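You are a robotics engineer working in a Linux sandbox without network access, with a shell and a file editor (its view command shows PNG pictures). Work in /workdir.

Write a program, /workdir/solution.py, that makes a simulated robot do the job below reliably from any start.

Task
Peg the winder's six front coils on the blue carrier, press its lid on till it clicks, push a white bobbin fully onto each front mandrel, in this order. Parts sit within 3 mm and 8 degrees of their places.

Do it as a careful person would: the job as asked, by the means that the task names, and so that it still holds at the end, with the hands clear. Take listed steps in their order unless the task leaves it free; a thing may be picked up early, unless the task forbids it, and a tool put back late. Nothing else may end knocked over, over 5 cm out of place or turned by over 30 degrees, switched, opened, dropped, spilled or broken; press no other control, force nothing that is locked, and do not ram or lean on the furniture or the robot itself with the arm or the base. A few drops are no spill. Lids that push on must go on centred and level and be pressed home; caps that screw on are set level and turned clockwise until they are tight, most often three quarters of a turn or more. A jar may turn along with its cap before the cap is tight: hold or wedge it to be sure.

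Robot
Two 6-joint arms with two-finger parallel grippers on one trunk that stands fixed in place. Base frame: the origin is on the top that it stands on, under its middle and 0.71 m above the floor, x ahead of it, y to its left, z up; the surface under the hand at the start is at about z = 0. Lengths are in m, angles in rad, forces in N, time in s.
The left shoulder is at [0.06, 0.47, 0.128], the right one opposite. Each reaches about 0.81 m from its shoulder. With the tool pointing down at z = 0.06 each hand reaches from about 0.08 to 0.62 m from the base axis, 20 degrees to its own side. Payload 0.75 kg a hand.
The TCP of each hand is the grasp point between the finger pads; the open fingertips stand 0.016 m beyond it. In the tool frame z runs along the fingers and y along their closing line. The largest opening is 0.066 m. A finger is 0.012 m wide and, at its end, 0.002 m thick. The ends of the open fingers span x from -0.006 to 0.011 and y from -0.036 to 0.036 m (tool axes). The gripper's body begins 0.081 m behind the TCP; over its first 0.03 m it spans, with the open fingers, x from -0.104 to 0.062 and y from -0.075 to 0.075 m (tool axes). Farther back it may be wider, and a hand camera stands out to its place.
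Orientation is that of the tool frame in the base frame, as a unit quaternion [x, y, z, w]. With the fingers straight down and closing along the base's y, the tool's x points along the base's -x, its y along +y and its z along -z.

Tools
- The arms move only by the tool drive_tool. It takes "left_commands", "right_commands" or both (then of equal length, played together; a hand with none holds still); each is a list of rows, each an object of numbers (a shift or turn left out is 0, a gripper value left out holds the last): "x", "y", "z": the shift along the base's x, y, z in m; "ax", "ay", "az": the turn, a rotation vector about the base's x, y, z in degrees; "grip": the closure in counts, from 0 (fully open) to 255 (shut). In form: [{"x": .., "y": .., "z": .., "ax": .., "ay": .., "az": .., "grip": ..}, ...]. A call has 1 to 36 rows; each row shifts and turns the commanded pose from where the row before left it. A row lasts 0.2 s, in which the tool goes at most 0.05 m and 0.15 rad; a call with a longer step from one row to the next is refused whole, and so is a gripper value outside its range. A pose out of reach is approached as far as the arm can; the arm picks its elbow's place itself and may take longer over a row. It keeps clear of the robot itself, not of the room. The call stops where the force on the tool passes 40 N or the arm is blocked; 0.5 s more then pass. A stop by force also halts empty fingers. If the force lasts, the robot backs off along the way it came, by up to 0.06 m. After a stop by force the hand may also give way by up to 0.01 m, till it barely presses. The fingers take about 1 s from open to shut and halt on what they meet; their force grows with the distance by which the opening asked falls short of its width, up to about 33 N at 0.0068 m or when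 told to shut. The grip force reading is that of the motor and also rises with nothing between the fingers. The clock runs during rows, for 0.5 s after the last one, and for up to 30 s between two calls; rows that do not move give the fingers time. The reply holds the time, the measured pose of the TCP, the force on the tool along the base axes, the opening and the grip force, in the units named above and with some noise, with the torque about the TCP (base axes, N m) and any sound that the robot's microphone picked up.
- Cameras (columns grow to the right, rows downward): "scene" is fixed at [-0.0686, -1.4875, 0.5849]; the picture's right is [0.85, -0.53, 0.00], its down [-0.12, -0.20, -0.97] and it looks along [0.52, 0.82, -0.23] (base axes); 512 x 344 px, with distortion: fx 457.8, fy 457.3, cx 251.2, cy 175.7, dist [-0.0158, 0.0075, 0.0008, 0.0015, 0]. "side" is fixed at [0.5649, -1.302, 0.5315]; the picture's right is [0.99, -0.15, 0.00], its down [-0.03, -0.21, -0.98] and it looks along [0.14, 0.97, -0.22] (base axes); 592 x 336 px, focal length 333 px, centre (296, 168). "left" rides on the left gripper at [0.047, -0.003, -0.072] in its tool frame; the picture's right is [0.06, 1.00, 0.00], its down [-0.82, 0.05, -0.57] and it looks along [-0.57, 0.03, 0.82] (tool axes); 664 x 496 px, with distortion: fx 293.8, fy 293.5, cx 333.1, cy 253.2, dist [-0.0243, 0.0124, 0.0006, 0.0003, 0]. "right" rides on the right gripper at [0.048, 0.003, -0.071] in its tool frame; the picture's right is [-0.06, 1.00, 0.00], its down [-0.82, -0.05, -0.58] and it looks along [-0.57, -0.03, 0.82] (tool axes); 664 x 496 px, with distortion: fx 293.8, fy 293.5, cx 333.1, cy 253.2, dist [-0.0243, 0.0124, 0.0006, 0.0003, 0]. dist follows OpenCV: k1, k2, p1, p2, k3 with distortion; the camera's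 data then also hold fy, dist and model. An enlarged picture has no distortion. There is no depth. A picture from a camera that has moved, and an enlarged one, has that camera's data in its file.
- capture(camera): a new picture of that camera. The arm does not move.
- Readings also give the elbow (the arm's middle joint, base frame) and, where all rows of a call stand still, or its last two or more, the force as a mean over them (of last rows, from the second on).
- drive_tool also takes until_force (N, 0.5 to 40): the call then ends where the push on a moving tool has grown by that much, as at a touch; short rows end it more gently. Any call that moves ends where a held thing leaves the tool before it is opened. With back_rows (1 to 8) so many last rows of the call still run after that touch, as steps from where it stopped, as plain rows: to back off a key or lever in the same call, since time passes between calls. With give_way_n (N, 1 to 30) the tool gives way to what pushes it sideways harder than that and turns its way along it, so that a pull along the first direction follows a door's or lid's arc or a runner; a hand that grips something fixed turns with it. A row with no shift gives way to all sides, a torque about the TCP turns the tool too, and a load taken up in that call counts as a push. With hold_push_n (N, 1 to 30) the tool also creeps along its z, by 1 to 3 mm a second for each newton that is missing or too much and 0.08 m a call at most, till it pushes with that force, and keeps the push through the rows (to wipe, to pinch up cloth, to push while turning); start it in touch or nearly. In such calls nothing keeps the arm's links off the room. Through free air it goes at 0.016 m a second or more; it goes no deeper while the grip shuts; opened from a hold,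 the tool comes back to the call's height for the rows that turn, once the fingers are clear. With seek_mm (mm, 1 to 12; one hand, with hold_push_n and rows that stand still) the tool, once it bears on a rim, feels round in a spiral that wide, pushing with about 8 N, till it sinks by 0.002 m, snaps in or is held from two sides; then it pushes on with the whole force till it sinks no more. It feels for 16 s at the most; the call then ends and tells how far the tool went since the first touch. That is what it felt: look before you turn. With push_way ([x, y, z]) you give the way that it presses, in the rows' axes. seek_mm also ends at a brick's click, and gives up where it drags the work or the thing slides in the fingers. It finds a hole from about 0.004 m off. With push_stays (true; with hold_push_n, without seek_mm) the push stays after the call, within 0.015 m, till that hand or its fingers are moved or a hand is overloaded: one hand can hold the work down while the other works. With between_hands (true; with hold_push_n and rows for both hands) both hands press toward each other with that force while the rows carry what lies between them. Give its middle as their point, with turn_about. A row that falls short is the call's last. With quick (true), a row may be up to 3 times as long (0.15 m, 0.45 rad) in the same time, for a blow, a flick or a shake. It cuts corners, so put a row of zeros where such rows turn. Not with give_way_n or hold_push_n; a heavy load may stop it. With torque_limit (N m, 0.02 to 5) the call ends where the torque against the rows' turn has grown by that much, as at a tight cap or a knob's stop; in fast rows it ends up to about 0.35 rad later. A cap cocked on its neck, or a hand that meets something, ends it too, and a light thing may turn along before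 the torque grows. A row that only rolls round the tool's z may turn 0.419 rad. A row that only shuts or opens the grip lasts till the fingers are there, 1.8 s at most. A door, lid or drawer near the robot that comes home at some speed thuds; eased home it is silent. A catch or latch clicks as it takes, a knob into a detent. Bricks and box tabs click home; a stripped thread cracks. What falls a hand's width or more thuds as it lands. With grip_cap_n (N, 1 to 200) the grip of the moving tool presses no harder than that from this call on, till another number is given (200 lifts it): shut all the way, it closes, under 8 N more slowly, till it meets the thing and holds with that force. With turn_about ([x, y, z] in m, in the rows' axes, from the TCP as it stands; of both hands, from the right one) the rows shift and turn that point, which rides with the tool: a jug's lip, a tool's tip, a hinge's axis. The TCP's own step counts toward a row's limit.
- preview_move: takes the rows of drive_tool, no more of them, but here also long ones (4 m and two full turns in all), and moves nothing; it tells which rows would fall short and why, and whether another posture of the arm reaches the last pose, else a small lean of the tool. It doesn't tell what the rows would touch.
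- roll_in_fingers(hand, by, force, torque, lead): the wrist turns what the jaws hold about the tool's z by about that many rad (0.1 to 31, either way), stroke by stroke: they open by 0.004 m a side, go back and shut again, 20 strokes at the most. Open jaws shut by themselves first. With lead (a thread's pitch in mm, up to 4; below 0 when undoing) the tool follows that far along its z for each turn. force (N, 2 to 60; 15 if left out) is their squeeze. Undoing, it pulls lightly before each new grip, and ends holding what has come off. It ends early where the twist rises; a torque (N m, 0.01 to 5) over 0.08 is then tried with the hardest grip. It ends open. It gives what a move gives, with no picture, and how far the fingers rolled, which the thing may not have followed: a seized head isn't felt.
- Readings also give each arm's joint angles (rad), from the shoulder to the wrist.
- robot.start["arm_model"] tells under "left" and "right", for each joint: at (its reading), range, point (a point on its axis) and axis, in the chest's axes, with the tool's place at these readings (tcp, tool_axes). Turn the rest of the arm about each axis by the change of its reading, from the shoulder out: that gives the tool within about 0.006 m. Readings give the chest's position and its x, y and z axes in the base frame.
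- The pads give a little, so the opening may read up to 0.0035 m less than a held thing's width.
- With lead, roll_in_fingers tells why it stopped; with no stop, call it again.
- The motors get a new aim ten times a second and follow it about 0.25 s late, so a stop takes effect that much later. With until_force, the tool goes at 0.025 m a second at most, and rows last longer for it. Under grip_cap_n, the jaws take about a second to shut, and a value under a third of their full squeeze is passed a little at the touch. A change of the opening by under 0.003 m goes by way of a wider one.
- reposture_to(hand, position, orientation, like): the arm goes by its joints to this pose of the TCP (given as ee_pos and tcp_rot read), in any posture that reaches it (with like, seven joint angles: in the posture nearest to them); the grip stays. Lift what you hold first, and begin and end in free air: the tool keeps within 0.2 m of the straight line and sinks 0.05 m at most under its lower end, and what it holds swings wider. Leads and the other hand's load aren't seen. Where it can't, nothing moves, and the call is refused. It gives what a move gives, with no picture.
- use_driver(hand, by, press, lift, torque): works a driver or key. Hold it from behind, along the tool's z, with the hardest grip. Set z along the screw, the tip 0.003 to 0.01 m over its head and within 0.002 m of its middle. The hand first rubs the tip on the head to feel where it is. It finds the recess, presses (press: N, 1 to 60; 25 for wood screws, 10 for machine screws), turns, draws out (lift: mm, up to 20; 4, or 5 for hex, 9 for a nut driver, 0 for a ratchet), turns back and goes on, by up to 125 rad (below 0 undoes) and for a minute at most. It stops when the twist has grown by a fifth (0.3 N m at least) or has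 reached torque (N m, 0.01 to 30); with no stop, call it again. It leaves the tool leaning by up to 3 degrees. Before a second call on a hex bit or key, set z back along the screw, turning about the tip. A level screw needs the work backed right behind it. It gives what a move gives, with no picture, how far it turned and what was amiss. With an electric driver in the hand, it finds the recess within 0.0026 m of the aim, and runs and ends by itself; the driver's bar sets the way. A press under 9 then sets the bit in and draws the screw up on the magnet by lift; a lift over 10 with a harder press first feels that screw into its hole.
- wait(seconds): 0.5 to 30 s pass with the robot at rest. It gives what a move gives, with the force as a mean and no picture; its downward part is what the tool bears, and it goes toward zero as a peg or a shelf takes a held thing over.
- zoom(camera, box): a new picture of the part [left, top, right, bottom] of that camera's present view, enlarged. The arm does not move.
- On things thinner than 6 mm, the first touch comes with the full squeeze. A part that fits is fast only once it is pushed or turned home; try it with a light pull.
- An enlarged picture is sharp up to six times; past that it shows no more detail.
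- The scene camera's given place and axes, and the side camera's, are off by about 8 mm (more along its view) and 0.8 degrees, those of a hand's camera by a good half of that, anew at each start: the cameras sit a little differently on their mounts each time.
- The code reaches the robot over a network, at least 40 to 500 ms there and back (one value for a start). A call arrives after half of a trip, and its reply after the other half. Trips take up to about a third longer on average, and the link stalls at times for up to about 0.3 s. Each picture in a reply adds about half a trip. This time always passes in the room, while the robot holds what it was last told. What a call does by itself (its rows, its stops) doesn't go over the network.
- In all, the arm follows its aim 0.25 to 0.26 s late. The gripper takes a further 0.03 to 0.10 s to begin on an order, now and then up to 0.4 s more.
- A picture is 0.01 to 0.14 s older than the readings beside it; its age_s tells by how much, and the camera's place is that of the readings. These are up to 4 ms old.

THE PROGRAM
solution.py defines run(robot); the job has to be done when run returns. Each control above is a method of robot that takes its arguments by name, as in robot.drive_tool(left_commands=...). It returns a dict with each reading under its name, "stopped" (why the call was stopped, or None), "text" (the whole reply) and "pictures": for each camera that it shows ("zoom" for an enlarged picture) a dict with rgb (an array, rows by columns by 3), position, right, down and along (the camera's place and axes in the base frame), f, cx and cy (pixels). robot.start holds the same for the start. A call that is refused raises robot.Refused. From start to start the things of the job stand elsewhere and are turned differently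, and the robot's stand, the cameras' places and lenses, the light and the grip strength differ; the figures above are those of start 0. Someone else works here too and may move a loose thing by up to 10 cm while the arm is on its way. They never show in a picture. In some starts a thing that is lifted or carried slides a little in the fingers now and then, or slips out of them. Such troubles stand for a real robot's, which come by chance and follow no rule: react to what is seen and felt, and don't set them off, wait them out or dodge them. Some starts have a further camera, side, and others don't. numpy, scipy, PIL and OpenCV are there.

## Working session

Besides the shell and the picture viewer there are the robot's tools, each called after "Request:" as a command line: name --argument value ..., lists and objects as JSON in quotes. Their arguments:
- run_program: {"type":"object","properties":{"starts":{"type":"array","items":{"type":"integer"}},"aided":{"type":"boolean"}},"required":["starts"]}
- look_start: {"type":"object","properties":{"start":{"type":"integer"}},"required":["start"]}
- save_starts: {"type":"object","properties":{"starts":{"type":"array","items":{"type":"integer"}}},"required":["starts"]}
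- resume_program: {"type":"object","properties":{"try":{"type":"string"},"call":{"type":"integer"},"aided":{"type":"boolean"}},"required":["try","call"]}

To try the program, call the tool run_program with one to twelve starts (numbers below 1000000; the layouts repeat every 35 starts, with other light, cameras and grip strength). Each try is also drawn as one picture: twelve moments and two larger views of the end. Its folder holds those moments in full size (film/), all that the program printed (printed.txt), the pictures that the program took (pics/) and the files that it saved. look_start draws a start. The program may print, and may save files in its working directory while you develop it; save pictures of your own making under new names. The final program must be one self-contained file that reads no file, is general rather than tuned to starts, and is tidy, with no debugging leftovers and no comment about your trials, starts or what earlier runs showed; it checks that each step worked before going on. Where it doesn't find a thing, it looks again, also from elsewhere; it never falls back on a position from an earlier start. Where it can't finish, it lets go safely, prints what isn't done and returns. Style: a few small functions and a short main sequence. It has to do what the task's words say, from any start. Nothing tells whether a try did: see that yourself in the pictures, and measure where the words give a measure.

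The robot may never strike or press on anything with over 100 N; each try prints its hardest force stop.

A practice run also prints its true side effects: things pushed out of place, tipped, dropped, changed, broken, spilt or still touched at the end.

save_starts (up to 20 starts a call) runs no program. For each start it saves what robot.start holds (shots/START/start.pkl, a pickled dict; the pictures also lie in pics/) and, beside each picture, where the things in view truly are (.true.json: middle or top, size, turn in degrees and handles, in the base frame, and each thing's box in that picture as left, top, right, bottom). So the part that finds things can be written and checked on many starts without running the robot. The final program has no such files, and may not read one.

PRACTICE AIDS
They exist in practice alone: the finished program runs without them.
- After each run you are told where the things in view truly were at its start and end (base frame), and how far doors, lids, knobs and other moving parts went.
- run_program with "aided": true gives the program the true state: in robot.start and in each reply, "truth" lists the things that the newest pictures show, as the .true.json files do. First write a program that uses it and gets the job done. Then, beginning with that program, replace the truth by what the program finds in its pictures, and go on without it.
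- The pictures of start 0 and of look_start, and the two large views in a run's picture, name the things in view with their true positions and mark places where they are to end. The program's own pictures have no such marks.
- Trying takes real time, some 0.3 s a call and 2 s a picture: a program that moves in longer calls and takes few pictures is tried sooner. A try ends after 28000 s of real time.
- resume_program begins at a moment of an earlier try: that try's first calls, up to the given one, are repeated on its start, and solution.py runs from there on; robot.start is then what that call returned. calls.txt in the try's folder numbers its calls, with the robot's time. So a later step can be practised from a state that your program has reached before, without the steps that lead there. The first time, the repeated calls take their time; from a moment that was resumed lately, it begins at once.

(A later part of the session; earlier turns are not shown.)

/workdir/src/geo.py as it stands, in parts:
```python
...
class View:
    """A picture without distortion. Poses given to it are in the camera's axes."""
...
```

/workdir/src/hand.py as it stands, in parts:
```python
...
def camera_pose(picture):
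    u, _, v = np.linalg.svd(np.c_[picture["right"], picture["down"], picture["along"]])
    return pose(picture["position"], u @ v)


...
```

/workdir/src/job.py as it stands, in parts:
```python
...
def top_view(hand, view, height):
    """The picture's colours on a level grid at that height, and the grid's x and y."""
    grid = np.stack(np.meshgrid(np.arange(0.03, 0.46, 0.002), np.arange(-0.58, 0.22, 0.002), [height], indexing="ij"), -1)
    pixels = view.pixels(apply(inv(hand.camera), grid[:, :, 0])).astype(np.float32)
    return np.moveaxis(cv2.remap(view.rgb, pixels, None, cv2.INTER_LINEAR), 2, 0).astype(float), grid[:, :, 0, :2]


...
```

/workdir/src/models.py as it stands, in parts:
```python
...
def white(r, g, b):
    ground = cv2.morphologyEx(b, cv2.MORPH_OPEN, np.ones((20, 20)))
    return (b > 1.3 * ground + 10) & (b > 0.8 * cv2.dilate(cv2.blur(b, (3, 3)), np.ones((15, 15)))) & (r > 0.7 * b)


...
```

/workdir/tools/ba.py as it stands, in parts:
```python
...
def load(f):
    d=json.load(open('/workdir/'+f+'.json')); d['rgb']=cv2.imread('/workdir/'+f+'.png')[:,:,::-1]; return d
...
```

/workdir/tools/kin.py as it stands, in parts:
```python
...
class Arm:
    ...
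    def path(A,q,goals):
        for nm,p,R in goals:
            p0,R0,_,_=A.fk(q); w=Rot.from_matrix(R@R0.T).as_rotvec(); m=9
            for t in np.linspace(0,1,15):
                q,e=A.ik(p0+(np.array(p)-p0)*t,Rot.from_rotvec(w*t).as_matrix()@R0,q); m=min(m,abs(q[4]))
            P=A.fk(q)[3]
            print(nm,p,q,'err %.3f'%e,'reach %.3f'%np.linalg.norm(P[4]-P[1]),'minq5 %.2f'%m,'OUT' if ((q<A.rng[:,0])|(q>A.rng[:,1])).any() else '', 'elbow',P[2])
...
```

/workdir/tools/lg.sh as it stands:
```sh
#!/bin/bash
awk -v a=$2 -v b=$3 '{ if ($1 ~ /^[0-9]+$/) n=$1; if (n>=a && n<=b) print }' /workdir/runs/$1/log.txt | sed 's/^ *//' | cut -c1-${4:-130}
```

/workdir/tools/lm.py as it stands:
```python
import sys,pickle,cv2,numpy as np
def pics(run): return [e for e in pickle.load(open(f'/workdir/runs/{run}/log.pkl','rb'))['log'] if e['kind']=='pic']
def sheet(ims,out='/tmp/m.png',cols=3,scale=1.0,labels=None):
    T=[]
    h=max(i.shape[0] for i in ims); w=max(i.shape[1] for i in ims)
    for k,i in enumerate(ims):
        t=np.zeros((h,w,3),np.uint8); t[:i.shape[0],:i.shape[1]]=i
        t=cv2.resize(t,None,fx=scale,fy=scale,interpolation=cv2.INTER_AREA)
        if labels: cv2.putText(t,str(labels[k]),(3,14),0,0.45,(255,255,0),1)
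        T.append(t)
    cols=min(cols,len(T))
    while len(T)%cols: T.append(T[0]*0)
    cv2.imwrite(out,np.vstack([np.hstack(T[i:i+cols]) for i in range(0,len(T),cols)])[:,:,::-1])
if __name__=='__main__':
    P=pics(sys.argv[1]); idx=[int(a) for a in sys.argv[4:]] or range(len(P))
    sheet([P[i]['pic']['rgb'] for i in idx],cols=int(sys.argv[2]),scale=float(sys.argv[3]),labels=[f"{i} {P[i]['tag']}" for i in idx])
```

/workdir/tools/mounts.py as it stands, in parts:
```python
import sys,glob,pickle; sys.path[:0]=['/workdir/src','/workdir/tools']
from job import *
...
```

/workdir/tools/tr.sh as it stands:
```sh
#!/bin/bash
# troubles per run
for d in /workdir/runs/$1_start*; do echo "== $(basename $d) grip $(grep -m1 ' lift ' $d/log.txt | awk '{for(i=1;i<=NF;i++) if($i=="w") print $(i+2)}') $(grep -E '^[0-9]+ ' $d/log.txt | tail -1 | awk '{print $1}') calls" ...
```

Request:
run_program --starts '[19,31,7,8,9,10,11,12]'

```text
start 19: the program ran to its end; ended at 740 s after 543 calls; force stops 0; side effects: none; picture: runs/029_start19/film.png
truly, at the start (base frame, m): blue coil carrier middle [0.258, 0.093, 0.013], turned -67.0 degrees; wound coil middle [0.448, 0.124, 0.227], turned -90.0 degrees; wound coil middle [0.448, 0.024, 0.227], turned -90.0 degrees; wound coil middle [0.448, -0.076, 0.227], turned -90.0 degrees; wound coil middle [0.448, -0.176, 0.227], turned -90.0 degrees; wound coil middle [0.448, -0.276, 0.227], turned -90.0 degrees; wound coil middle [0.448, -0.376, 0.227], turned -90.0 degrees; clear carrier lid middle [0.276, -0.078, 0.024], turned -84.0 degrees; wound coil middle [0.685, 0.024, 0.297], turned -90.0 degrees; wound coil middle [0.685, -0.076, 0.297], turned -90.0 degrees; wound coil middle [0.685,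 -0.176, 0.297], turned -90.0 degrees; wound coil middle [0.685, -0.276, 0.297], turned -90.0 degrees; wound coil middle [0.685, -0.376, 0.297], turned -90.0 degrees; white bobbin middle [0.261, -0.318, 0.019], turned 17.0 degrees; white bobbin middle [0.26, -0.376, 0.019], turned -76.0 degrees; white bobbin middle [0.271, -0.419, 0.019], turned -76.0 degrees
truly, at the end (base frame, m): blue coil carrier middle [0.212, 0.046, 0.013], turned -89.0 degrees; wound coil middle [0.232, 0.091, 0.021], turned -89.0 degrees; wound coil middle [0.19, 0.09, 0.021], turned -89.0 degrees; wound coil middle [0.232, 0.047, 0.021], turned -90.0 degrees; wound coil middle [0.19, 0.046, 0.021], turned -89.0 degrees; wound coil middle [0.233, 0.003, 0.021], turned -89.0 degrees; wound coil middle [0.191, 0.002, 0.021], turned -89.0 degrees; clear carrier lid middle [0.212, 0.046, 0.03], turned -89.0 degrees; wound coil middle [0.685, 0.024, 0.297], turned -90.0 degrees; wound coil middle [0.685, -0.076, 0.297], turned -90.0 degrees; wound coil middle [0.685, -0.176, 0.297], turned -90.0 degrees; wound coil middle [0.685, -0.276, 0.297], turned -90.0 degrees; wound coil middle [0.685, -0.376, 0.297], turned -90.0 degrees; white bobbin middle [0.449, -0.376, 0.227], turned -90.0 degrees; white bobbin middle [0.449, 0.024, 0.227], turned -90.0 degrees; white bobbin middle [0.449, 0.124, 0.227], turned -90.0 degrees

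start 31: the program ran to its end; ended at 886 s after 609 calls; force stops 0; side effects: none; picture: runs/029_start31/film.png
truly, at the start (base frame, m): blue coil carrier middle [0.246, 0.018, 0.013], turned -93.0 degrees; wound coil middle [0.398, 0.074, 0.227], turned -90.0 degrees; wound coil middle [0.398, -0.026, 0.227], turned -90.0 degrees; wound coil middle [0.398, -0.126, 0.227], turned -90.0 degrees; wound coil middle [0.398, -0.226, 0.227], turned -90.0 degrees; wound coil middle [0.398, -0.326, 0.227], turned -90.0 degrees; wound coil middle [0.398, -0.426, 0.227], turned -90.0 degrees; clear carrier lid middle [0.213, -0.123, 0.024], turned 175.0 degrees; wound coil middle [0.635, 0.074, 0.297], turned -90.0 degrees; wound coil middle [0.635, -0.026, 0.297], turned -90.0 degrees; wound coil middle [0.635, -0.126, 0.297], turned -90.0 degrees; wound coil middle [0.635, -0.226, 0.297], turned -90.0 degrees; wound coil middle [0.635, -0.326, 0.297], turned -90.0 degrees; wound coil middle [0.635, -0.426, 0.297], turned -90.0 degrees; white bobbin middle [0.221, -0.371, 0.019], turned -72.0 degrees; white bobbin middle [0.235, -0.413, 0.019], turned -72.0 degrees
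truly, at the end (base frame, m): blue coil carrier middle [0.195, 0.048, 0.013], turned -85.0 degrees; wound coil middle [0.212, 0.093, 0.021], turned -85.0 degrees; wound coil middle [0.171, 0.09, 0.021], turned -85.0 degrees; wound coil middle [0.216, 0.05, 0.021], turned -86.0 degrees; wound coil middle [0.174, 0.046, 0.021], turned -86.0 degrees; wound coil middle [0.22, 0.006, 0.021], turned -86.0 degrees; wound coil middle [0.178, 0.002, 0.021], turned -86.0 degrees; clear carrier lid middle [0.195, 0.048, 0.03], turned 95.0 degrees; wound coil middle [0.635, 0.074, 0.297], turned -90.0 degrees; wound coil middle [0.635, -0.026, 0.297], turned -90.0 degrees; wound coil middle [0.635, -0.126, 0.297], turned -90.0 degrees; wound coil middle [0.635, -0.226, 0.297], turned -90.0 degrees; wound coil middle [0.635, -0.326, 0.297], turned -90.0 degrees; wound coil middle [0.635, -0.426, 0.297], turned -90.0 degrees; white bobbin middle [0.399, -0.326, 0.227], turned -90.0 degrees; white bobbin middle [0.399, -0.026, 0.227], turned -90.0 degrees

start 7: the program ran to its end; ended at 881 s after 579 calls; force stops 0; side effects: none; picture: runs/029_start7/film.png
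truly, at the start (base frame, m): blue coil carrier middle [0.265, 0.098, 0.013], turned -97.0 degrees; wound coil middle [0.448, 0.124, 0.227], turned -90.0 degrees; wound coil middle [0.448, 0.024, 0.227], turned -90.0 degrees; wound coil middle [0.448, -0.076, 0.227], turned -90.0 degrees; wound coil middle [0.448, -0.176, 0.227], turned -90.0 degrees; wound coil middle [0.448, -0.276, 0.227], turned -90.0 degrees; wound coil middle [0.448, -0.376, 0.227], turned -90.0 degrees; clear carrier lid middle [0.258, -0.07, 0.024], turned -87.0 degrees; wound coil middle [0.685, 0.124, 0.297], turned -90.0 degrees; wound coil middle [0.685, 0.024, 0.297], turned -90.0 degrees; wound coil middle [0.685, -0.076, 0.297], turned -90.0 degrees; wound coil middle [0.685, -0.176, 0.297], turned -90.0 degrees; wound coil middle [0.685, -0.276, 0.297], turned -90.0 degrees; wound coil middle [0.685, -0.376, 0.297], turned -90.0 degrees; white bobbin middle [0.297, -0.361, 0.019], turned -108.0 degrees; white bobbin middle [0.284, -0.403, 0.019], turned -108.0 degrees
truly, at the end (base frame, m): blue coil carrier middle [0.197, 0.062, 0.013], turned -91.0 degrees; wound coil middle [0.218, 0.106, 0.021], turned -91.0 degrees; wound coil middle [0.177, 0.106, 0.021], turned -92.0 degrees; wound coil middle [0.217, 0.062, 0.021], turned -91.0 degrees; wound coil middle [0.176, 0.062, 0.021], turned -90.0 degrees; wound coil middle [0.217, 0.018, 0.021], turned -91.0 degrees; wound coil middle [0.175, 0.019, 0.021], turned -91.0 degrees; clear carrier lid middle [0.197, 0.062, 0.03], turned -91.0 degrees; wound coil middle [0.685, 0.024, 0.297], turned -90.0 degrees; wound coil middle [0.685, -0.076, 0.297], turned -90.0 degrees; wound coil middle [0.685, -0.176, 0.297], turned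 -90.0 degrees; wound coil middle [0.685, -0.276, 0.297], turned -90.0 degrees; wound coil middle [0.685, -0.376, 0.297], turned -90.0 degrees; white bobbin middle [0.449, 0.124, 0.227], turned -90.0 degrees; white bobbin middle [0.449, 0.024, 0.227], turned -90.0 degrees; white bobbin middle [0.449, -0.376, 0.227], turned -90.0 degrees

start 8: the program ran to its end; ended at 823 s after 544 calls; force stops 0; side effects: none; picture: runs/029_start8/film.png
truly, at the start (base frame, m): blue coil carrier middle [0.221, 0.084, 0.013], turned -91.0 degrees; wound coil middle [0.448, 0.124, 0.227], turned -90.0 degrees; wound coil middle [0.448, 0.024, 0.227], turned -90.0 degrees; wound coil middle [0.448, -0.076, 0.227], turned -90.0 degrees; wound coil middle [0.448, -0.176, 0.227], turned -90.0 degrees; wound coil middle [0.448, -0.276, 0.227], turned -90.0 degrees; wound coil middle [0.448, -0.376, 0.227], turned -90.0 degrees; clear carrier lid middle [0.268, -0.08, 0.024], turned -94.0 degrees; wound coil middle [0.685, 0.124, 0.297], turned -90.0 degrees; wound coil middle [0.685, 0.024, 0.297], turned -90.0 degrees; wound coil middle [0.685, -0.076, 0.297], turned -90.0 degrees; wound coil middle [0.685, -0.176, 0.297], turned -90.0 degrees; wound coil middle [0.685, -0.276, 0.297], turned -90.0 degrees; wound coil middle [0.685, -0.376, 0.297], turned -90.0 degrees; white bobbin middle [0.284, -0.326, 0.019], turned -106.0 degrees; white bobbin middle [0.272, -0.368, 0.019], turned -106.0 degrees
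truly, at the end (base frame, m): blue coil carrier middle [0.209, 0.053, 0.013], turned -93.0 degrees; wound coil middle [0.232, 0.096, 0.021], turned -92.0 degrees; wound coil middle [0.19, 0.098, 0.021], turned -92.0 degrees; wound coil middle [0.23, 0.053, 0.021], turned -93.0 degrees; wound coil middle [0.188, 0.055, 0.021], turned -94.0 degrees; wound coil middle [0.227, 0.008, 0.021], turned -92.0 degrees; wound coil middle [0.185, 0.011, 0.021], turned -93.0 degrees; clear carrier lid middle [0.209, 0.053, 0.03], turned -93.0 degrees; wound coil middle [0.685, 0.124, 0.297], turned -90.0 degrees; wound coil middle [0.685, 0.024, 0.297], turned -90.0 degrees; wound coil middle [0.685, -0.076, 0.297], turned -90.0 degrees; wound coil middle [0.685, -0.176, 0.297], turned -90.0 degrees; wound coil middle [0.685, -0.276, 0.297], turned -90.0 degrees; wound coil middle [0.685, -0.376, 0.297], turned -90.0 degrees; white bobbin middle [0.449, 0.124, 0.227], turned -90.0 degrees; white bobbin middle [0.449, 0.024, 0.227], turned -90.0 degrees

start 9: the program ran to its end; ended at 837 s after 569 calls; force stops 0; side effects: none; picture: runs/029_start9/film.png
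truly, at the start (base frame, m): blue coil carrier middle [0.283, 0.087, 0.013], turned -97.0 degrees; wound coil middle [0.448, 0.124, 0.227], turned -90.0 degrees; wound coil middle [0.448, 0.024, 0.227], turned -90.0 degrees; wound coil middle [0.448, -0.076, 0.227], turned -90.0 degrees; wound coil middle [0.448, -0.176, 0.227], turned -90.0 degrees; wound coil middle [0.448, -0.276, 0.227], turned -90.0 degrees; wound coil middle [0.448, -0.376, 0.227], turned -90.0 degrees; clear carrier lid middle [0.268, -0.074, 0.024], turned -90.0 degrees; wound coil middle [0.685, 0.124, 0.297], turned -90.0 degrees; wound coil middle [0.685, 0.024, 0.297], turned -90.0 degrees; wound coil middle [0.685, -0.076, 0.297], turned -90.0 degrees; wound coil middle [0.685, -0.176, 0.297], turned -90.0 degrees; wound coil middle [0.685, -0.276, 0.297], turned -90.0 degrees; wound coil middle [0.685, -0.376, 0.297], turned -90.0 degrees; white bobbin middle [0.259, -0.356, 0.019], turned -96.0 degrees; white bobbin middle [0.255, -0.4, 0.019], turned -96.0 degrees
truly, at the end (base frame, m): blue coil carrier middle [0.209, 0.05, 0.013], turned -92.0 degrees; wound coil middle [0.231, 0.093, 0.021], turned -93.0 degrees; wound coil middle [0.189, 0.095, 0.021], turned -92.0 degrees; wound coil middle [0.23, 0.05, 0.021], turned -92.0 degrees; wound coil middle [0.188, 0.051, 0.021], turned -92.0 degrees; wound coil middle [0.229, 0.006, 0.021], turned -93.0 degrees; wound coil middle [0.187, 0.007, 0.021], turned -93.0 degrees; clear carrier lid middle [0.209, 0.05, 0.03], turned -92.0 degrees; wound coil middle [0.685, 0.124, 0.297], turned -90.0 degrees; wound coil middle [0.685, 0.024, 0.297], turned -90.0 degrees; wound coil middle [0.685, -0.076, 0.297], turned -90.0 degrees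; wound coil middle [0.685, -0.176, 0.297], turned -90.0 degrees; wound coil middle [0.685, -0.276, 0.297], turned -90.0 degrees; wound coil middle [0.685, -0.376, 0.297], turned -90.0 degrees; white bobbin middle [0.449, 0.124, 0.227], turned -90.0 degrees; white bobbin middle [0.449, -0.376, 0.227], turned -90.0 degrees

start 10: the program ran to its end; ended at 735 s after 540 calls; force stops 0; side effects: none; picture: runs/029_start10/film.png
truly, at the start (base frame, m): blue coil carrier middle [0.292, 0.095, 0.013], turned -105.0 degrees; wound coil middle [0.448, 0.124, 0.227], turned -90.0 degrees; wound coil middle [0.448, 0.024, 0.227], turned -90.0 degrees; wound coil middle [0.448, -0.076, 0.227], turned -90.0 degrees; wound coil middle [0.448, -0.176, 0.227], turned -90.0 degrees; wound coil middle [0.448, -0.276, 0.227], turned -90.0 degrees; wound coil middle [0.448, -0.376, 0.227], turned -90.0 degrees; clear carrier lid middle [0.281, -0.077, 0.024], turned -82.0 degrees; wound coil middle [0.685, 0.124, 0.297], turned -90.0 degrees; wound coil middle [0.685, 0.024, 0.297], turned -90.0 degrees; wound coil middle [0.685, -0.076, 0.297], turned -90.0 degrees; wound coil middle [0.685, -0.176, 0.297], turned -90.0 degrees; wound coil middle [0.685, -0.276, 0.297], turned -90.0 degrees; wound coil middle [0.685, -0.376, 0.297], turned -90.0 degrees; white bobbin middle [0.304, -0.333, 0.019], turned -119.0 degrees; white bobbin middle [0.283, -0.372, 0.019], turned -119.0 degrees
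truly, at the end (base frame, m): blue coil carrier middle [0.209, 0.057, 0.013], turned -92.0 degrees; wound coil middle [0.232, 0.1, 0.021], turned -92.0 degrees; wound coil middle [0.19, 0.102, 0.021], turned -92.0 degrees; wound coil middle [0.231, 0.056, 0.021], turned -92.0 degrees; wound coil middle [0.189, 0.058, 0.021], turned -93.0 degrees; wound coil middle [0.229, 0.013, 0.021], turned -92.0 degrees; wound coil middle [0.187, 0.014, 0.021], turned -92.0 degrees; clear carrier lid middle [0.209, 0.057, 0.03], turned -92.0 degrees; wound coil middle [0.685, 0.124, 0.297], turned -90.0 degrees; wound coil middle [0.685, 0.024, 0.297], turned -90.0 degrees; wound coil middle [0.685, -0.076, 0.297], turned -90.0 degrees; wound coil middle [0.685, -0.176, 0.297], turned -90.0 degrees; wound coil middle [0.685, -0.276, 0.297], turned -90.0 degrees; wound coil middle [0.685, -0.376, 0.297], turned -90.0 degrees; white bobbin middle [0.449, 0.124, 0.227], turned -90.0 degrees; white bobbin middle [0.449, 0.024, 0.227], turned -90.0 degrees

start 11: the program ran to its end; ended at 957 s after 747 calls; force stops 0; side effects: none; picture: runs/029_start11/film.png
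truly, at the start (base frame, m): blue coil carrier middle [0.263, 0.094, 0.013], turned -79.0 degrees; wound coil middle [0.398, 0.124, 0.227], turned -90.0 degrees; wound coil middle [0.398, 0.024, 0.227], turned -90.0 degrees; wound coil middle [0.398, -0.076, 0.227], turned -90.0 degrees; wound coil middle [0.398, -0.176, 0.227], turned -90.0 degrees; wound coil middle [0.398, -0.276, 0.227], turned -90.0 degrees; wound coil middle [0.398, -0.376, 0.227], turned -90.0 degrees; clear carrier lid middle [0.222, -0.073, 0.024], turned -92.0 degrees; wound coil middle [0.635, 0.124, 0.297], turned -90.0 degrees; wound coil middle [0.635, 0.024, 0.297], turned -90.0 degrees; wound coil middle [0.635, -0.076, 0.297], turned -90.0 degrees; wound coil middle [0.635, -0.176, 0.297], turned -90.0 degrees; wound coil middle [0.635, -0.276, 0.297], turned -90.0 degrees; wound coil middle [0.635, -0.376, 0.297], turned -90.0 degrees; white bobbin middle [0.263, -0.334, 0.019], turned -87.0 degrees; white bobbin middle [0.265, -0.378, 0.019], turned -87.0 degrees
truly, at the end (base frame, m): blue coil carrier middle [0.202, 0.058, 0.013], turned -90.0 degrees; wound coil middle [0.222, 0.102, 0.021], turned -90.0 degrees; wound coil middle [0.18, 0.102, 0.021], turned -90.0 degrees; wound coil middle [0.222, 0.058, 0.021], turned -90.0 degrees; wound coil middle [0.18, 0.058, 0.021], turned -89.0 degrees; wound coil middle [0.223, 0.014, 0.021], turned -90.0 degrees; wound coil middle [0.181, 0.014, 0.021], turned -89.0 degrees; clear carrier lid middle [0.202, 0.058, 0.03], turned -90.0 degrees; wound coil middle [0.635, 0.024, 0.297], turned -90.0 degrees; wound coil middle [0.635, -0.076, 0.297], turned -90.0 degrees; wound coil middle [0.635, -0.176, 0.297], turned -90.0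 degrees; wound coil middle [0.635, -0.276, 0.297], turned -90.0 degrees; wound coil middle [0.635, -0.376, 0.297], turned -90.0 degrees; white bobbin middle [0.399, -0.176, 0.227], turned -90.0 degrees; white bobbin middle [0.399, 0.124, 0.227], turned -90.0 degrees; white bobbin middle [0.398, 0.024, 0.227], turned -90.0 degrees

start 12: the program ran to its end; ended at 884 s after 616 calls; force stops 0; side effects: none; picture: runs/029_start12/film.png
truly, at the start (base frame, m): blue coil carrier middle [0.225, 0.106, 0.013], turned 173.0 degrees; wound coil middle [0.448, 0.124, 0.227], turned -90.0 degrees; wound coil middle [0.448, 0.024, 0.227], turned -90.0 degrees; wound coil middle [0.448, -0.076, 0.227], turned -90.0 degrees; wound coil middle [0.448, -0.176, 0.227], turned -90.0 degrees; wound coil middle [0.448, -0.276, 0.227], turned -90.0 degrees; wound coil middle [0.448, -0.376, 0.227], turned -90.0 degrees; clear carrier lid middle [0.257, -0.071, 0.024], turned -101.0 degrees; wound coil middle [0.685, 0.024, 0.297], turned -90.0 degrees; wound coil middle [0.685, -0.076, 0.297], turned -90.0 degrees; wound coil middle [0.685, -0.176, 0.297], turned -90.0 degrees; wound coil middle [0.685, -0.276, 0.297], turned -90.0 degrees; wound coil middle [0.685, -0.376, 0.297], turned -90.0 degrees; white bobbin middle [0.327, -0.356, 0.019], turned -110.0 degrees; white bobbin middle [0.312, -0.397, 0.019], turned -110.0 degrees; white bobbin middle [0.297, -0.438, 0.019], turned -110.0 degrees
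truly, at the end (base frame, m): blue coil carrier middle [0.194, 0.057, 0.013], turned 93.0 degrees; wound coil middle [0.212, 0.102, 0.021], turned -87.0 degrees; wound coil middle [0.17, 0.1, 0.021], turned -87.0 degrees; wound coil middle [0.215, 0.058, 0.021], turned -86.0 degrees; wound coil middle [0.173, 0.056, 0.021], turned -87.0 degrees; wound coil middle [0.217, 0.014, 0.021], turned -86.0 degrees; wound coil middle [0.175, 0.012, 0.021], turned -86.0 degrees; clear carrier lid middle [0.194, 0.057, 0.03], turned -87.0 degrees; wound coil middle [0.685, 0.024, 0.297], turned -90.0 degrees; wound coil middle [0.685, -0.076, 0.297], turned -90.0 degrees; wound coil middle [0.685, -0.176, 0.297], turned -90.0 degrees; wound coil middle [0.685, -0.276, 0.297], turned -90.0 degrees; wound coil middle [0.685, -0.376, 0.297], turned -90.0 degrees; white bobbin middle [0.449, 0.124, 0.227], turned -90.0 degrees; white bobbin middle [0.449, 0.024, 0.227], turned -90.0 degrees; white bobbin middle [0.449, -0.376, 0.227], turned -90.0 degrees
```

```bash
cd /workdir; tools/tr.sh 029 130 12; for d in runs/029_start*; do echo $d $(grep "part on" $d/log.txt | sed 's/.*part on //; s/[][]//g' | awk '{printf "%s ", $3}') "| enters" $(grep -c "> *enter" $d/log.txt) $(grep -E "^[0-9]+ enter" $d/log.txt | wc -l); done
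```

```text
== 029_start10 grip 32.9 540 calls
== 029_start11 grip 25.3 747 calls
at 105 in peg_coil : a coil did not go onto its peg | the force on the tool changed by as much
at 117 in peg_coil : a coil did not go onto its peg | the force on the tool changed by as much
at 128 in peg_coil : a coil did not go onto its peg | the force on the tool changed by as much
at 139 in peg_coil : a coil did not go onto its peg | the force on the tool changed by as much
at 249 in peg_coil : a coil did not go onto its peg | the force on the tool changed by as muc
488 let_go l t 675.3 [397.9  39.2 225.2] F [ 0.1  1.2 -0.4] w 34.8 0.1  ["left hand out of reach, approached as far as the arm can
at 637 in find : the bobbin was not found | 
at 656 in find : the bobbin was not found | 
at 675 in find : the bobbin was not found | 
at 695 in find : the bobbin was not found | 
at 721 in find : the bobbin was not found | 
at 745 in find : the bobbin was not found | 
== 029_start12 grip 33.2 616 calls
at 78 in peg_coil : a coil did not go onto its peg | the force on the tool changed by as much
at 93 in peg_coil : a coil did not go onto its peg | the force on the tool changed by as much
== 029_start19 grip 33.1 543 calls
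== 029_start31 grip 26.4 609 calls
at 39 in grab : the carrier was not seen | 
== 029_start7 grip 22.1 579 calls
== 029_start8 grip 32.9 544 calls
== 029_start9 grip 27.2 569 calls
runs/029_start10 -1.3 -1.5 1.3 1. 0.6 0.5 -0.6 -0.4 1. 1. 0.8 0.7 0.8 | enters 12 12
runs/029_start11 0.8 1.2 3.6 2. 0.4 -1.4 0.2 -0.1 0.9 1.2 0. | enters 16 21
runs/029_start12 1. -1. 3. 2.1 0.8 -0.2 -0.1 0.8 1.3 0.9 1.3 -0. | enters 14 18
runs/029_start19 -0.3 -0.4 -4.1 -2.8 -1. -1. -0.2 -0. -0.3 0.2 -0.1 -0.9 -0.4 | enters 12 17
runs/029_start31 -0.6 -2.4 -7.8 -5.8 -3.1 0.7 -0.3 1.2 0.4 0.5 0.7 0.6 | enters 12 18
runs/029_start7 0.6 -0.1 0.7 0.7 -0.4 0.4 1.2 0.7 1.2 0.8 1.2 0.4 | enters 12 19
runs/029_start8 -0.4 -1.2 -0.2 -0.3 -0.6 -0.5 0.5 0.5 1.1 0.6 0.9 1.2 | enters 12 15
runs/029_start9 0.8 2.6 -5.1 -3.6 -1.9 -0.1 0.3 0.4 0.6 0.4 0.4 0.4 | enters 12 20
```

```bash
cd /workdir; tools/lg.sh 029_start11 88 106 140; echo ....; tools/lg.sh 029_start11 612 637 150 | grep -v "^[0-9]* hover"; grep -n "sightings" runs/029_start11/log.txt | sed -n '18,32p' | cut -c1-150
```

```text
88 slide l t 128.8 [396.9  39.4 224.9] F [ 5.3 -6.8  1.2] w 22.2 26.2  
89 slide l t 130.4 [394.3  39.6 225. ] F [14.8 -8.1  4.4] w 22.2 26.0  
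90 slide l t 131.4 [393.1  39.7 225.1] F [ 18.4 -11.8   2.4] w 22.2 25.9  
91 slide l t 132.4 [391.7  39.5 225. ] F [ 17.7 -12.1   2.7] w 22.2 25.9  
92 slide l t 133.4 [390.8  39.7 225. ] F [ 17.2 -10.4   2.5] w 22.2 26.0  
93 slide l t 134.3 [389.2  39.6 225. ] F [ 18.7 -11.3   3.4] w 22.2 26.4  
94 slide l t 135.3 [386.9  39.6 225.3] F [ 19.1 -12.7   2.8] w 22.2 26.2  
95 slide l t 136.3 [384.7  39.6 225. ] F [ 18.  -10.9   3.4] w 22.2 26.3  
96 slide l t 137.3 [349.4  22.3 218.8] F [ 0.5 -3.3 -0.6] w 22.2 25.9  
slide -> 0.0476
97 face l t 138.3 [326.5  40.6 223.3] F [ 1.1 -4.2 -1.1] w 22.2 25.7  
> peg_coil l call 97
> find l carrier call 97
98 hover l t 141.7 [203.4   7.  165.1] F [-0.9  4.9 -0.2] w 22.2 26.0  
sightings [(190, 5)] tray 0.292
look v020 carrier sh 0.66 [-4.3 -1.9 -2.   0.1  1.5  0.7] at [194.3   3.1  32. ]
101 peg_coil l t 144.3 [190.8  51.6  70.1] F [-0.2 -1.1  0.7] w 22.2 26.4  
look v021 coil sh 0.83 [-1.1  0.5  0.4  0.8 -1.3  0.2] at [189.1  51.6  66.5]
load [ -1.4   0.2 -13.    0.8  -1.4   0.2]
look v022 carrier sh 0.78 [-3.5 -0.5 -0.4 -0.3 -0.8 -1.3] at [200.8   2.7  32.3]
> enter l call 103
104 approach l t 147.3 [180.4  46.3  54.1] F [-0.2 -0.9  1.1] w 22.2 25.9  
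approach 1 calls, miss [-0.1  0.2 -0.3 -0.  -0.6 -0. ]
105 enter l t 149.5 [180.2  47.8  47.6] F [-0.2  1.8  0.3] w 22.2 25.9 stopped in row 8 (left hand): the force on the tool changed by as muc
entered [  0.2   1.7 -12.3  -0.4  -0.1  -0.1]
!! TROUBLE at 105 in peg_coil : a coil did not go onto its peg | ft hand): the force on the tool changed by as much
106  l t 150.3 [180.2  47.8  47.6] F [-1.6  0.1 -0.2] w 22.2 25.6  
....
612 slide r t 833.2 [ 389.  -288.2  224.8] F [-12.6  -3.1   1. ] w 22.8 25.7  
613 slide r t 834.2 [ 389.2 -288.2  224.8] F [-22.2  -5.8   0.6] w 22.8 25.8  
614 slide r t 835.2 [ 389.5 -288.2  224.8] F [-26.1  -6.3   1.6] w 22.8 25.9  
615 slide r t 836.8 [ 389.6 -288.1  224.7] F [-13.5  -5.2   1.2] w 22.6 26.0  
slide -> 0.0166
616 let_go r t 837.7 [ 391.1 -288.8  223.3] F [-3.1 -0.7 -0.1] w 34.7 0.1  
617 let_go r t 839.5 [ 355.9 -289.6  226.8] F [ 2.2  2.8 -0.9] w 34.7 0.1  
618 face r t 840.5 [ 315.2 -287.1  225.4] F [ 0.3  3.5 -0.6] w 44.7 0.1  
look v118 coil sh 0.92 [ 0.3 -1.2  4.   0.   1.2 -0.2] at [ 391.3 -290.2  220.2]
part on [ 0.3 -1.2  0.   0.   1.2 -0.2]
> fit_bobbin r call 619
> take r bobbin call 619
> find r bobbin call 619
sightings [] tray 0.296
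sightings [(96, -521)] tray 0.290
look v119 coil sh 0.20 [ 10.6 -14.6  10.7  -0.2   2.3  88.8] at [  99.2 -539.3   14.3]
sightings [(236, -277)] tray 0.294
look v120 coil sh 0.07 [-13.4  10.2   0.7  -0.3  -0.5   6.5] at [ 249.4 -289.3   24.3]
sightings [] tray 0.288
sightings [(378, -563)] tray 0.288
look v121 coil sh 0.27 [ 7.9 -7.2 -9.1  1.6 -0.4 60.7] at [ 371.1 -570.2   34.1]
sightings [(115, -481)] tray 0.322
look v122 coil sh 0.13 [  6.8   1.6   3.7   0.   -0.4 141.1] at [ 108.6 -482.6   21.3]
sightings [] tray 0.310
!! TROUBLE at 637 in find : the bobbin was not found | 
587:          sightings [(217, -328), (218, -415), (218, -372), (258, -370), (258, -327), (259, -414)] tray 0.296
615:          sightings [(136, -66), (175, 68), (179, 19), (235, -289)] tray 0.292
686:          sightings [(218, -373), (217, -328), (258, -329)] tray 0.296
735:          sightings [(257, -328), (305, -447)] tray 0.296
761:          sightings [(136, -71), (176, 11), (176, 61), (202, -203)] tray 0.286
811:          sightings [(216, -416), (215, -328), (310, -441)] tray 0.296
858:          sightings [] tray 0.296
860:          sightings [(96, -521)] tray 0.290
863:          sightings [(236, -277)] tray 0.294
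866:          sightings [] tray 0.288
868:          sightings [(378, -563)] tray 0.288
871:          sightings [(115, -481)] tray 0.322
874:          sightings [] tray 0.310
882:          sightings [] tray 0.296
884:          sightings [(96, -523)] tray 0.290
```

```bash
cd /workdir; grep -nE "> (fit_bobbin|hand_over|take|put_down|mount)|lean|load \[|^ *look.*coil" runs/029_start11/log.txt | awk -F: '$1>585 && $1<860' | sed 's/  */ /g' | cut -c1-120; python - <<'E'
import sys,pickle; sys.path[:0]=['/workdir/tools']
from lm import *
P=[e for e in pics('029_start11') if e['name']=='capture' and e['n']>400]
print([(e['n'],e['tag']) for e in P][:14])
sel=P[0:9]
sheet([e['pic']['rgb'] for e in sel],cols=3,scale=0.7,labels=[e['n'] for e in sel])
E
```

```text
588: look v084 coil sh 0.13 [-3.8 -5.9 4.4 -0.2 -0.9 90. ] at [ 262.8 -375.9 20.6]
589: look v085 coil sh 0.90 [-3. 1.6 2. 2.8 0.8 88.5] at [ 260.6 -417. 23. ]
590: lean 10
593: look v086 coil sh 0.88 [-3.1 -0.4 -0.6 -0.8 0.5 0.4] at [ 266.5 -422.4 26.1]
601: look v087 coil sh 0.77 [-0.4 -1.4 0.2 0.9 -1.2 0.7] at [ 236.5 -423.3 105.5]
602: load [ -3.9 -0.4 -12.7 1.2 8.3 0.8]
604: > put_down r call 432
611:> fit_bobbin l call 438
612: > take l bobbin call 438
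616: look v088 coil sh 0.70 [-2.6 0.6 5.3 2.8 -2. 88.6] at [136.6 -68.6 19.7]
617: lean 0
620: look v089 coil sh 0.73 [-1. -0.4 -0.6 0.3 -0.2 -0.1] at [144.3 -70. 20.5]
630: look v090 coil sh 0.64 [-0. -0.5 -0.3 0.3 -0.4 0.1] at [145.7 -75.2 102.4]
631: look v091 coil sh 0.48 [ 0.9 -0.4 0.3 0.2 -6. -0.5] at [147.3 -75.1 101.8]
632: look v092 coil sh 0.36 [-4.5 -0.4 5.2 1.4 2.4 2.8] at [148.5 -75. 97.7]
633: look v093 coil sh 0.32 [-5.5 -0.5 5.9 -0.1 3.3 -0.1] at [153.3 -75.1 93.6]
634: look v094 coil sh 0.46 [-6. -0.3 -1.7 2.5 -3.1 0.6] at [145.4 -74.9 104.9]
635: load [ 0.3 0.2 -12.7 0.3 -0.4 -0.1]
636: > mount_bobbin l call 453
638: look v095 coil sh 0.78 [-0.3 0.2 0. 0.6 1.9 0.7] at [322. 37.7 240.6]
639: load [ -0.1 0.5 -12.7 0.9 1.6 0.6]
679: look v097 coil sh 0.85 [-1.3 -0.4 3.9 -0.4 -1. 0. ] at [399.3 39.1 222.5]
682:> fit_bobbin r call 492
683: > take r bobbin call 492
687: look v098 coil sh 0.88 [ 0.3 -1.9 -1.1 -2.4 1.5 -0.8] at [ 217.7 -374.9 26.1]
688: lean 0
691: look v099 coil sh 0.86 [-0.5 -1. -0.4 0. 0.4 0.5] at [ 221.4 -381.2 26.3]
698: look v100 coil sh 0.92 [-0.1 0.2 -0.5 -0.2 0.2 -0.6] at [ 224.4 -380.6 105.2]
699: load [ -0.8 -0.3 -13.5 -0.5 0. -0.4]
700: > mount_bobbin r call 504
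702: look v101 coil sh 0.86 [-0.5 -0.1 0.8 -0.1 -0.9 -0.2] at [318.4 -90. 236.1]
703: load [ -1.3 -0.4 -12.7 -0.6 -0.9 -0.6]
729: look v103 coil sh 0.93 [-0.3 -0.3 4.9 0.1 0.2 -0.1] at [393.8 -87.4 220.9]
731:> fit_bobbin r call 528
732: > take r bobbin call 528
736: look v104 coil sh 0.85 [-0.7 -1.5 -2. -2.5 1.1 -1. ] at [ 257.7 -329.5 27. ]
737: lean 10
740: look v105 coil sh 0.77 [ 0.9 -2.9 -1.3 0.4 -0.1 0.7] at [ 259.5 -338.2 26.9]
750: look v106 coil sh 0.84 [-2.1 -1. 1.2 0. 0.1 0.3] at [ 233.7 -335.1 105.2]
751: load [ -4.1 -0.3 -10.8 -0.4 10.1 0. ]
752: > put_down r call 543
758: > take r bobbin call 548
762: look v107 coil sh 0.76 [-2.1 0.8 7.2 2.9 -1.2 89.6] at [136.8 -74.1 17.8]
763: lean 0
766: look v108 coil sh 0.74 [-1.8 -0.1 -0.7 0.2 0.1 0.7] at [144.7 -76.6 18.5]
774: look v109 coil sh 0.85 [-0.5 -0.1 0. 0.5 0.1 0.1] at [146.5 -73.6 97.2]
775: load [ -0.5 -0. -12.2 0.6 -0.4 0.4]
776: > mount_bobbin r call 561
778: look v110 coil sh 0.91 [-0.5 -0.3 0.8 -0. -0.6 -0.3] at [ 312.3 -187.4 244.9]
779: load [ -1.1 -0.4 -11.4 0.6 -1. 0.1]
805: look v112 coil sh 0.95 [-1.2 -0.6 5.2 -0.3 -0.2 -0.3] at [ 392.4 -188.7 222. ]
807:> fit_bobbin r call 585
808: > take r bobbin call 585
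812: look v113 coil sh 0.90 [ -0.1 -3.7 0.9 2.5 3.5 178.2] at [ 217.1 -419.7 24.1]
813: lean 0
816: look v114 coil sh 0.85 [-2.9 -0. -0.1 -0.6 -0. 0.7] at [ 223.7 -424.8 25.8]
823: look v115 coil sh 0.91 [ 0.9 -0.4 -0.9 0.2 0. -0.4] at [ 223.8 -426.1 103.3]
824: load [ 0.9 -0.3 -12.9 -0. 0.2 -0.2]
825: > mount_bobbin r call 597
827: look v116 coil sh 0.87 [-0.4 -0.1 0.8 -0.1 -0.6 -0.1] at [ 319.8 -291.8 237.6]
828: load [ 0.5 -0.4 -12.1 -0.1 -0.4 -0.3]
852: look v118 coil sh 0.92 [ 0.3 -1.2 4. 0. 1.2 -0.2] at [ 391.3 -290.2 220.2]
854:> fit_bobbin r call 619
855: > take r bobbin call 619
[(419, 'sightings'), (440, 'sightings'), (494, 'sightings'), (530, 'sightings'), (550, 'sightings'), (587, 'sightings'), (621, 'sightings'), (623, 'sightings'), (626, 'sightings'), (629, 'sightings'), (631, 'sightings'), (634, 'sightings'), (637, 'sightings'), (641, 'sightings')]
```

View /tmp/m.png

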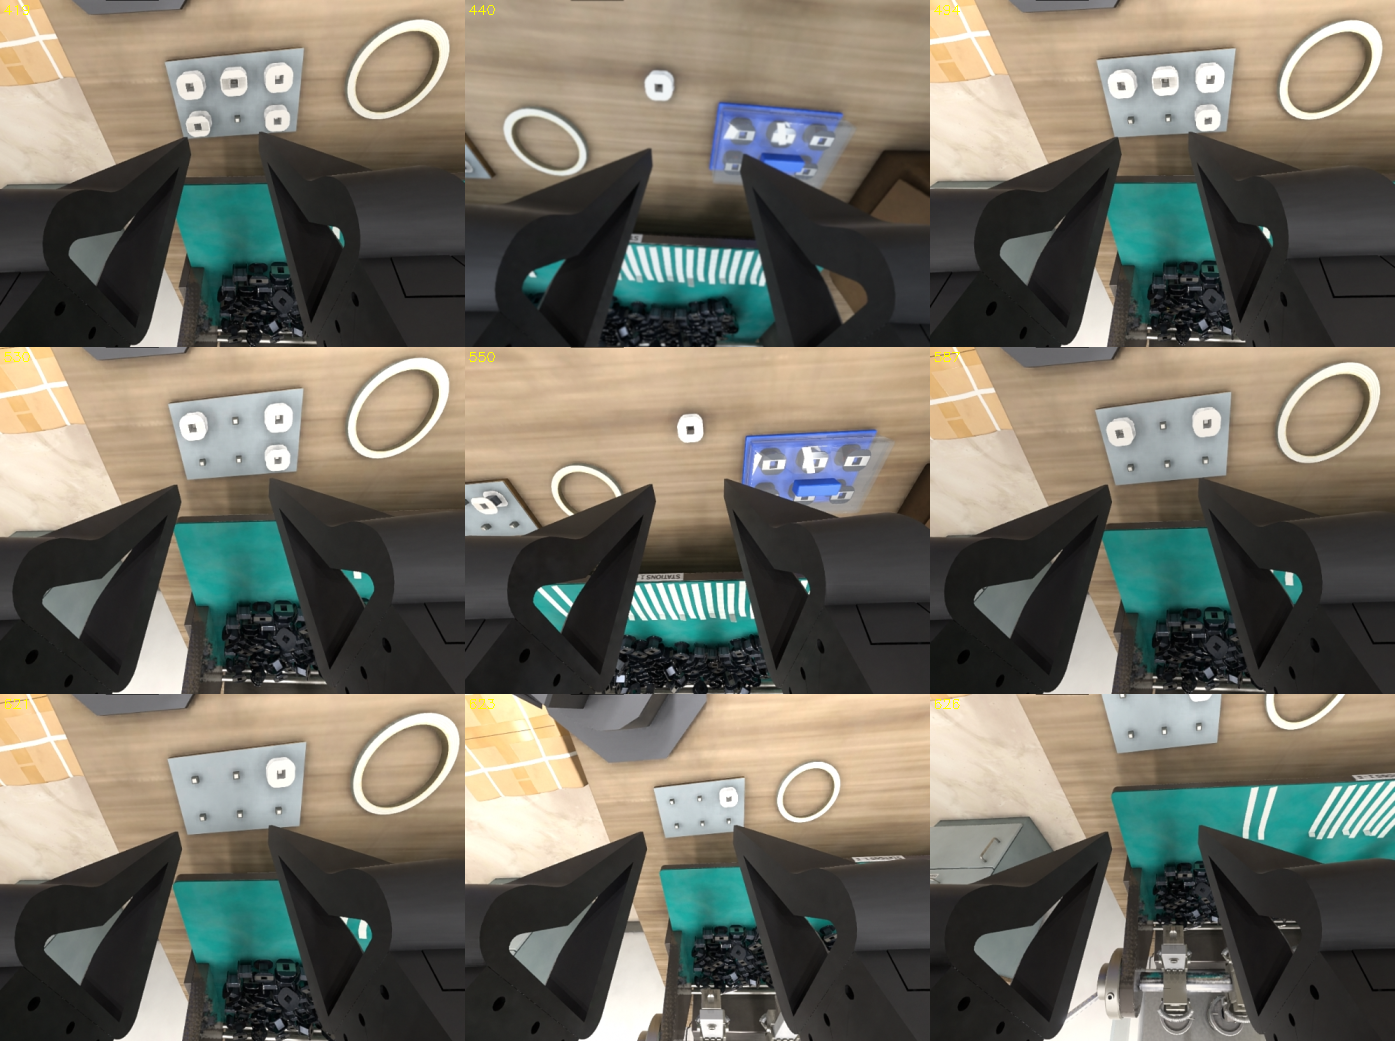

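```bash
cd /workdir; cat > /tmp/wm.py <<'E'
import sys,glob,pickle; sys.path[:0]=['/workdir/src','/workdir/tools']
from job import *
from lm import sheet
import os
if not os.path.exists('/tmp/bob.pkl') or len(sys.argv)>1:
    D=[]
    for d in sorted(glob.glob('runs/024*')+glob.glob('runs/029*')+glob.glob('runs/03*')):
        if not os.path.exists(d+'/log.pkl'): continue
        L=pickle.load(open(d+'/log.pkl','rb'))['log']
        n0=[e['n'] for e in L if 'snap' in e['r'].get('text','')]
        if not n0: continue
        k=0
        for i,e in enumerate(L):
            if e['name']=='capture' and e['n']>n0[0] and e['tag']=='sightings' and k<10:
                v=View(e['pic']); cam=camera_pose(e['pic']); k+=1
                h=SimpleNamespace(camera=cam)
                col,grid=top_view(h,v,0.025)
                D.append((d[5:],e['n'],col.astype(np.uint8)))
    pickle.dump(D,open('/tmp/bob.pkl','wb'))
D=pickle.load(open('/tmp/bob.pkl','rb'))
def patches(mask):
    mask=cv2.morphologyEx(mask.astype(np.uint8),cv2.MORPH_CLOSE,np.ones((4,4)))
    c,l=cv2.connectedComponents(mask); out=[]
    for k in range(1,c):
        m,s,a=cv2.minAreaRect(np.argwhere(l==k).astype(np.float32)*2)
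        r=np.sort(s)/np.array([26,28])
        if ((r>.55)&(r<1.5)).all(): out.append(m)
    return out
def white2(r,g,b):
    light=np.minimum(r,b)
    ground=cv2.morphologyEx(light,cv2.MORPH_OPEN,np.ones((20,20)))
    peak=cv2.dilate(cv2.blur(light,(3,3)),np.ones((15,15)))
    return (light>(ground+peak)/2)&(peak>1.1*ground+10)
last=None
for name,n,col in D:
    c=col.astype(float)
    if name!=last: print('\n'+name,end=' '); last=name
    print('%d/%d'%(len(patches(white(*c))),len(patches(white2(*c)))),end=' ')
E
python /tmp/wm.py 1
```

```text
024_start0 6/10 4/5 6/8 5/5 3/5 3/7 2/4 3/3 3/2 2/3 
024_start1 4/4 2/4 4/3 5/3 2/2 3/7 1/2 0/1 2/2 3/2 
024_start15 7/7 7/6 6/8 4/6 8/5 3/6 4/7 4/4 2/3 1/3 
024_start19 5/7 5/4 
024_start31 7/9 6/7 6/9 7/6 3/4 5/6 5/4 3/5 3/3 1/3 
024_start4 6/7 2/6 6/3 1/5 5/4 4/4 4/5 4/5 3/2 3/4 
029_start10 6/9 5/7 6/7 5/6 4/6 4/5 3/4 2/2 
029_start11 7/4 4/4 6/5 3/8 4/5 2/3 4/5 4/1 1/1 1/2 
029_start12 7/9 2/4 4/6 2/3 4/6 3/4 2/4 1/2 3/5 
029_start19 6/8 2/6 6/7 5/4 4/5 3/3 2/5 1/3 
029_start31 7/8 6/4 5/5 6/8 4/5 5/9 3/5 4/4 2/6 2/2 
029_start7 6/10 3/7 7/7 3/3 5/7 5/4 5/6 2/6 2/3 
029_start8 6/4 3/5 7/3 3/5 5/3 5/3 2/4 2/3 
029_start9 7/9 5/8 6/7 6/6 6/6 5/9 4/6 4/3 1/2 
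```

```bash
cd /workdir; cat >> /tmp/wm.py <<'E'
print()
def show(sel,f):
    ims=[]
    for name,n,col in sel:
        c=col.astype(float); im=np.moveaxis(col,0,2).copy(); m=f(*c)
        ov=im.copy(); ov[m]=(255,0,255)
        for p in patches(m): cv2.circle(ov,(int(p[1]/2),int(p[0]/2)),11,(0,255,0),1)
        ims.append(np.vstack([im[30:170,:290],ov[30:170,:290]]))
    sheet(ims,cols=5,scale=1.0,labels=[f'{a[4:]} {n}' for a,n,_ in sel])
names=sorted({d[0] for d in D})
show([[d for d in D if d[0]==nm][0] for nm in names]+[[d for d in D if d[0]=='029_start11'][6]],white2)
E
python /tmp/wm.py >/dev/null
```

```text
(no output)
```

View /tmp/m.png

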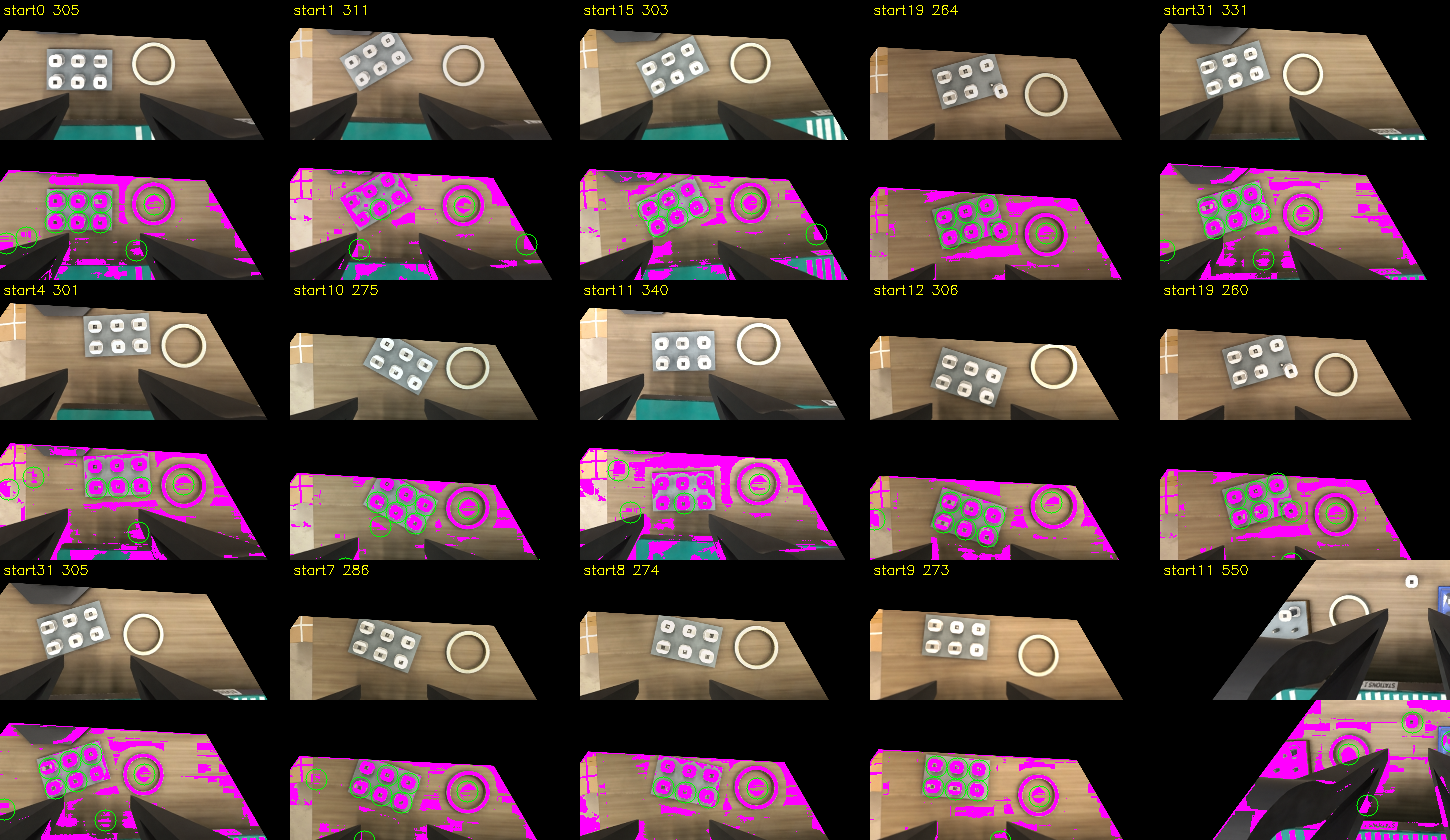

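```bash
cd /workdir; python - <<'E'
s=open('/tmp/wm.py').read()
a=s.index('def white2'); b=s.index('last=None')
s=s[:a]+'''def white2(r,g,b):
    light = cv2.blur(np.minimum(r, b), (2, 2))
    ways = [(np.cos(a), np.sin(a)) for a in np.arange(12) * np.pi / 6]
    ring = lambda radius: np.array([np.roll(light, np.rint(np.multiply(way, radius)).astype(int), (0, 1)) for way in ways])
    score = np.percentile(ring(4.3) / (ring(8.5) + 10), 25, axis=0)
    peaks = (score > 1.05) & (score == cv2.dilate(score, np.ones((13, 13))))
    return cv2.dilate(peaks.astype(np.uint8), np.ones((11, 11)))>0
'''+s[b:]
s=s.replace("ov[m]=(255,0,255)","pass").replace("np.vstack([im[30:170,:290],ov[30:170,:290]])","ov[30:170,:290]")
s=s[:s.index('names=sorted')]+'''
names=sorted({d[0] for d in D})
show([[d for d in D if d[0]==nm][0] for nm in names]+[d for d in D if d[0] in('029_start11','024_start1')][1:]+[d for d in D if d[0]=='029_start12'][1:3],white2)
'''
open('/tmp/wm.py','w').write(s)
E
python /tmp/wm.py
```

```text
024_start0 6/9 4/11 6/7 5/10 3/5 3/5 2/6 3/6 3/3 2/2 
024_start1 4/9 2/11 4/8 5/9 2/7 3/13 1/6 0/6 2/6 3/3 
024_start15 7/10 7/11 6/9 4/11 8/10 3/12 4/9 4/7 2/8 1/8 
024_start19 5/12 5/10 
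024_start31 7/11 6/12 6/5 7/7 3/10 5/7 5/13 3/5 3/3 1/4 
024_start4 6/7 2/12 6/10 1/10 5/7 4/16 4/7 4/12 3/8 3/8 
029_start10 6/10 5/9 6/6 5/12 4/6 4/6 3/7 2/3 
029_start11 7/8 4/10 6/9 3/12 4/9 2/9 4/16 4/6 1/9 1/8 
029_start12 7/12 2/8 4/6 2/5 4/6 3/5 2/5 1/8 3/8 
029_start19 6/10 2/8 6/9 5/7 4/8 3/9 2/8 1/6 
029_start31 7/11 6/10 5/9 6/8 4/9 5/6 3/7 4/3 2/3 2/2 
029_start7 6/8 3/6 7/9 3/6 5/7 5/6 5/5 2/7 2/2 
029_start8 6/7 3/8 7/7 3/10 5/5 5/10 2/8 2/4 
029_start9 7/10 5/11 6/9 6/10 6/8 5/6 4/7 4/7 1/6 
```

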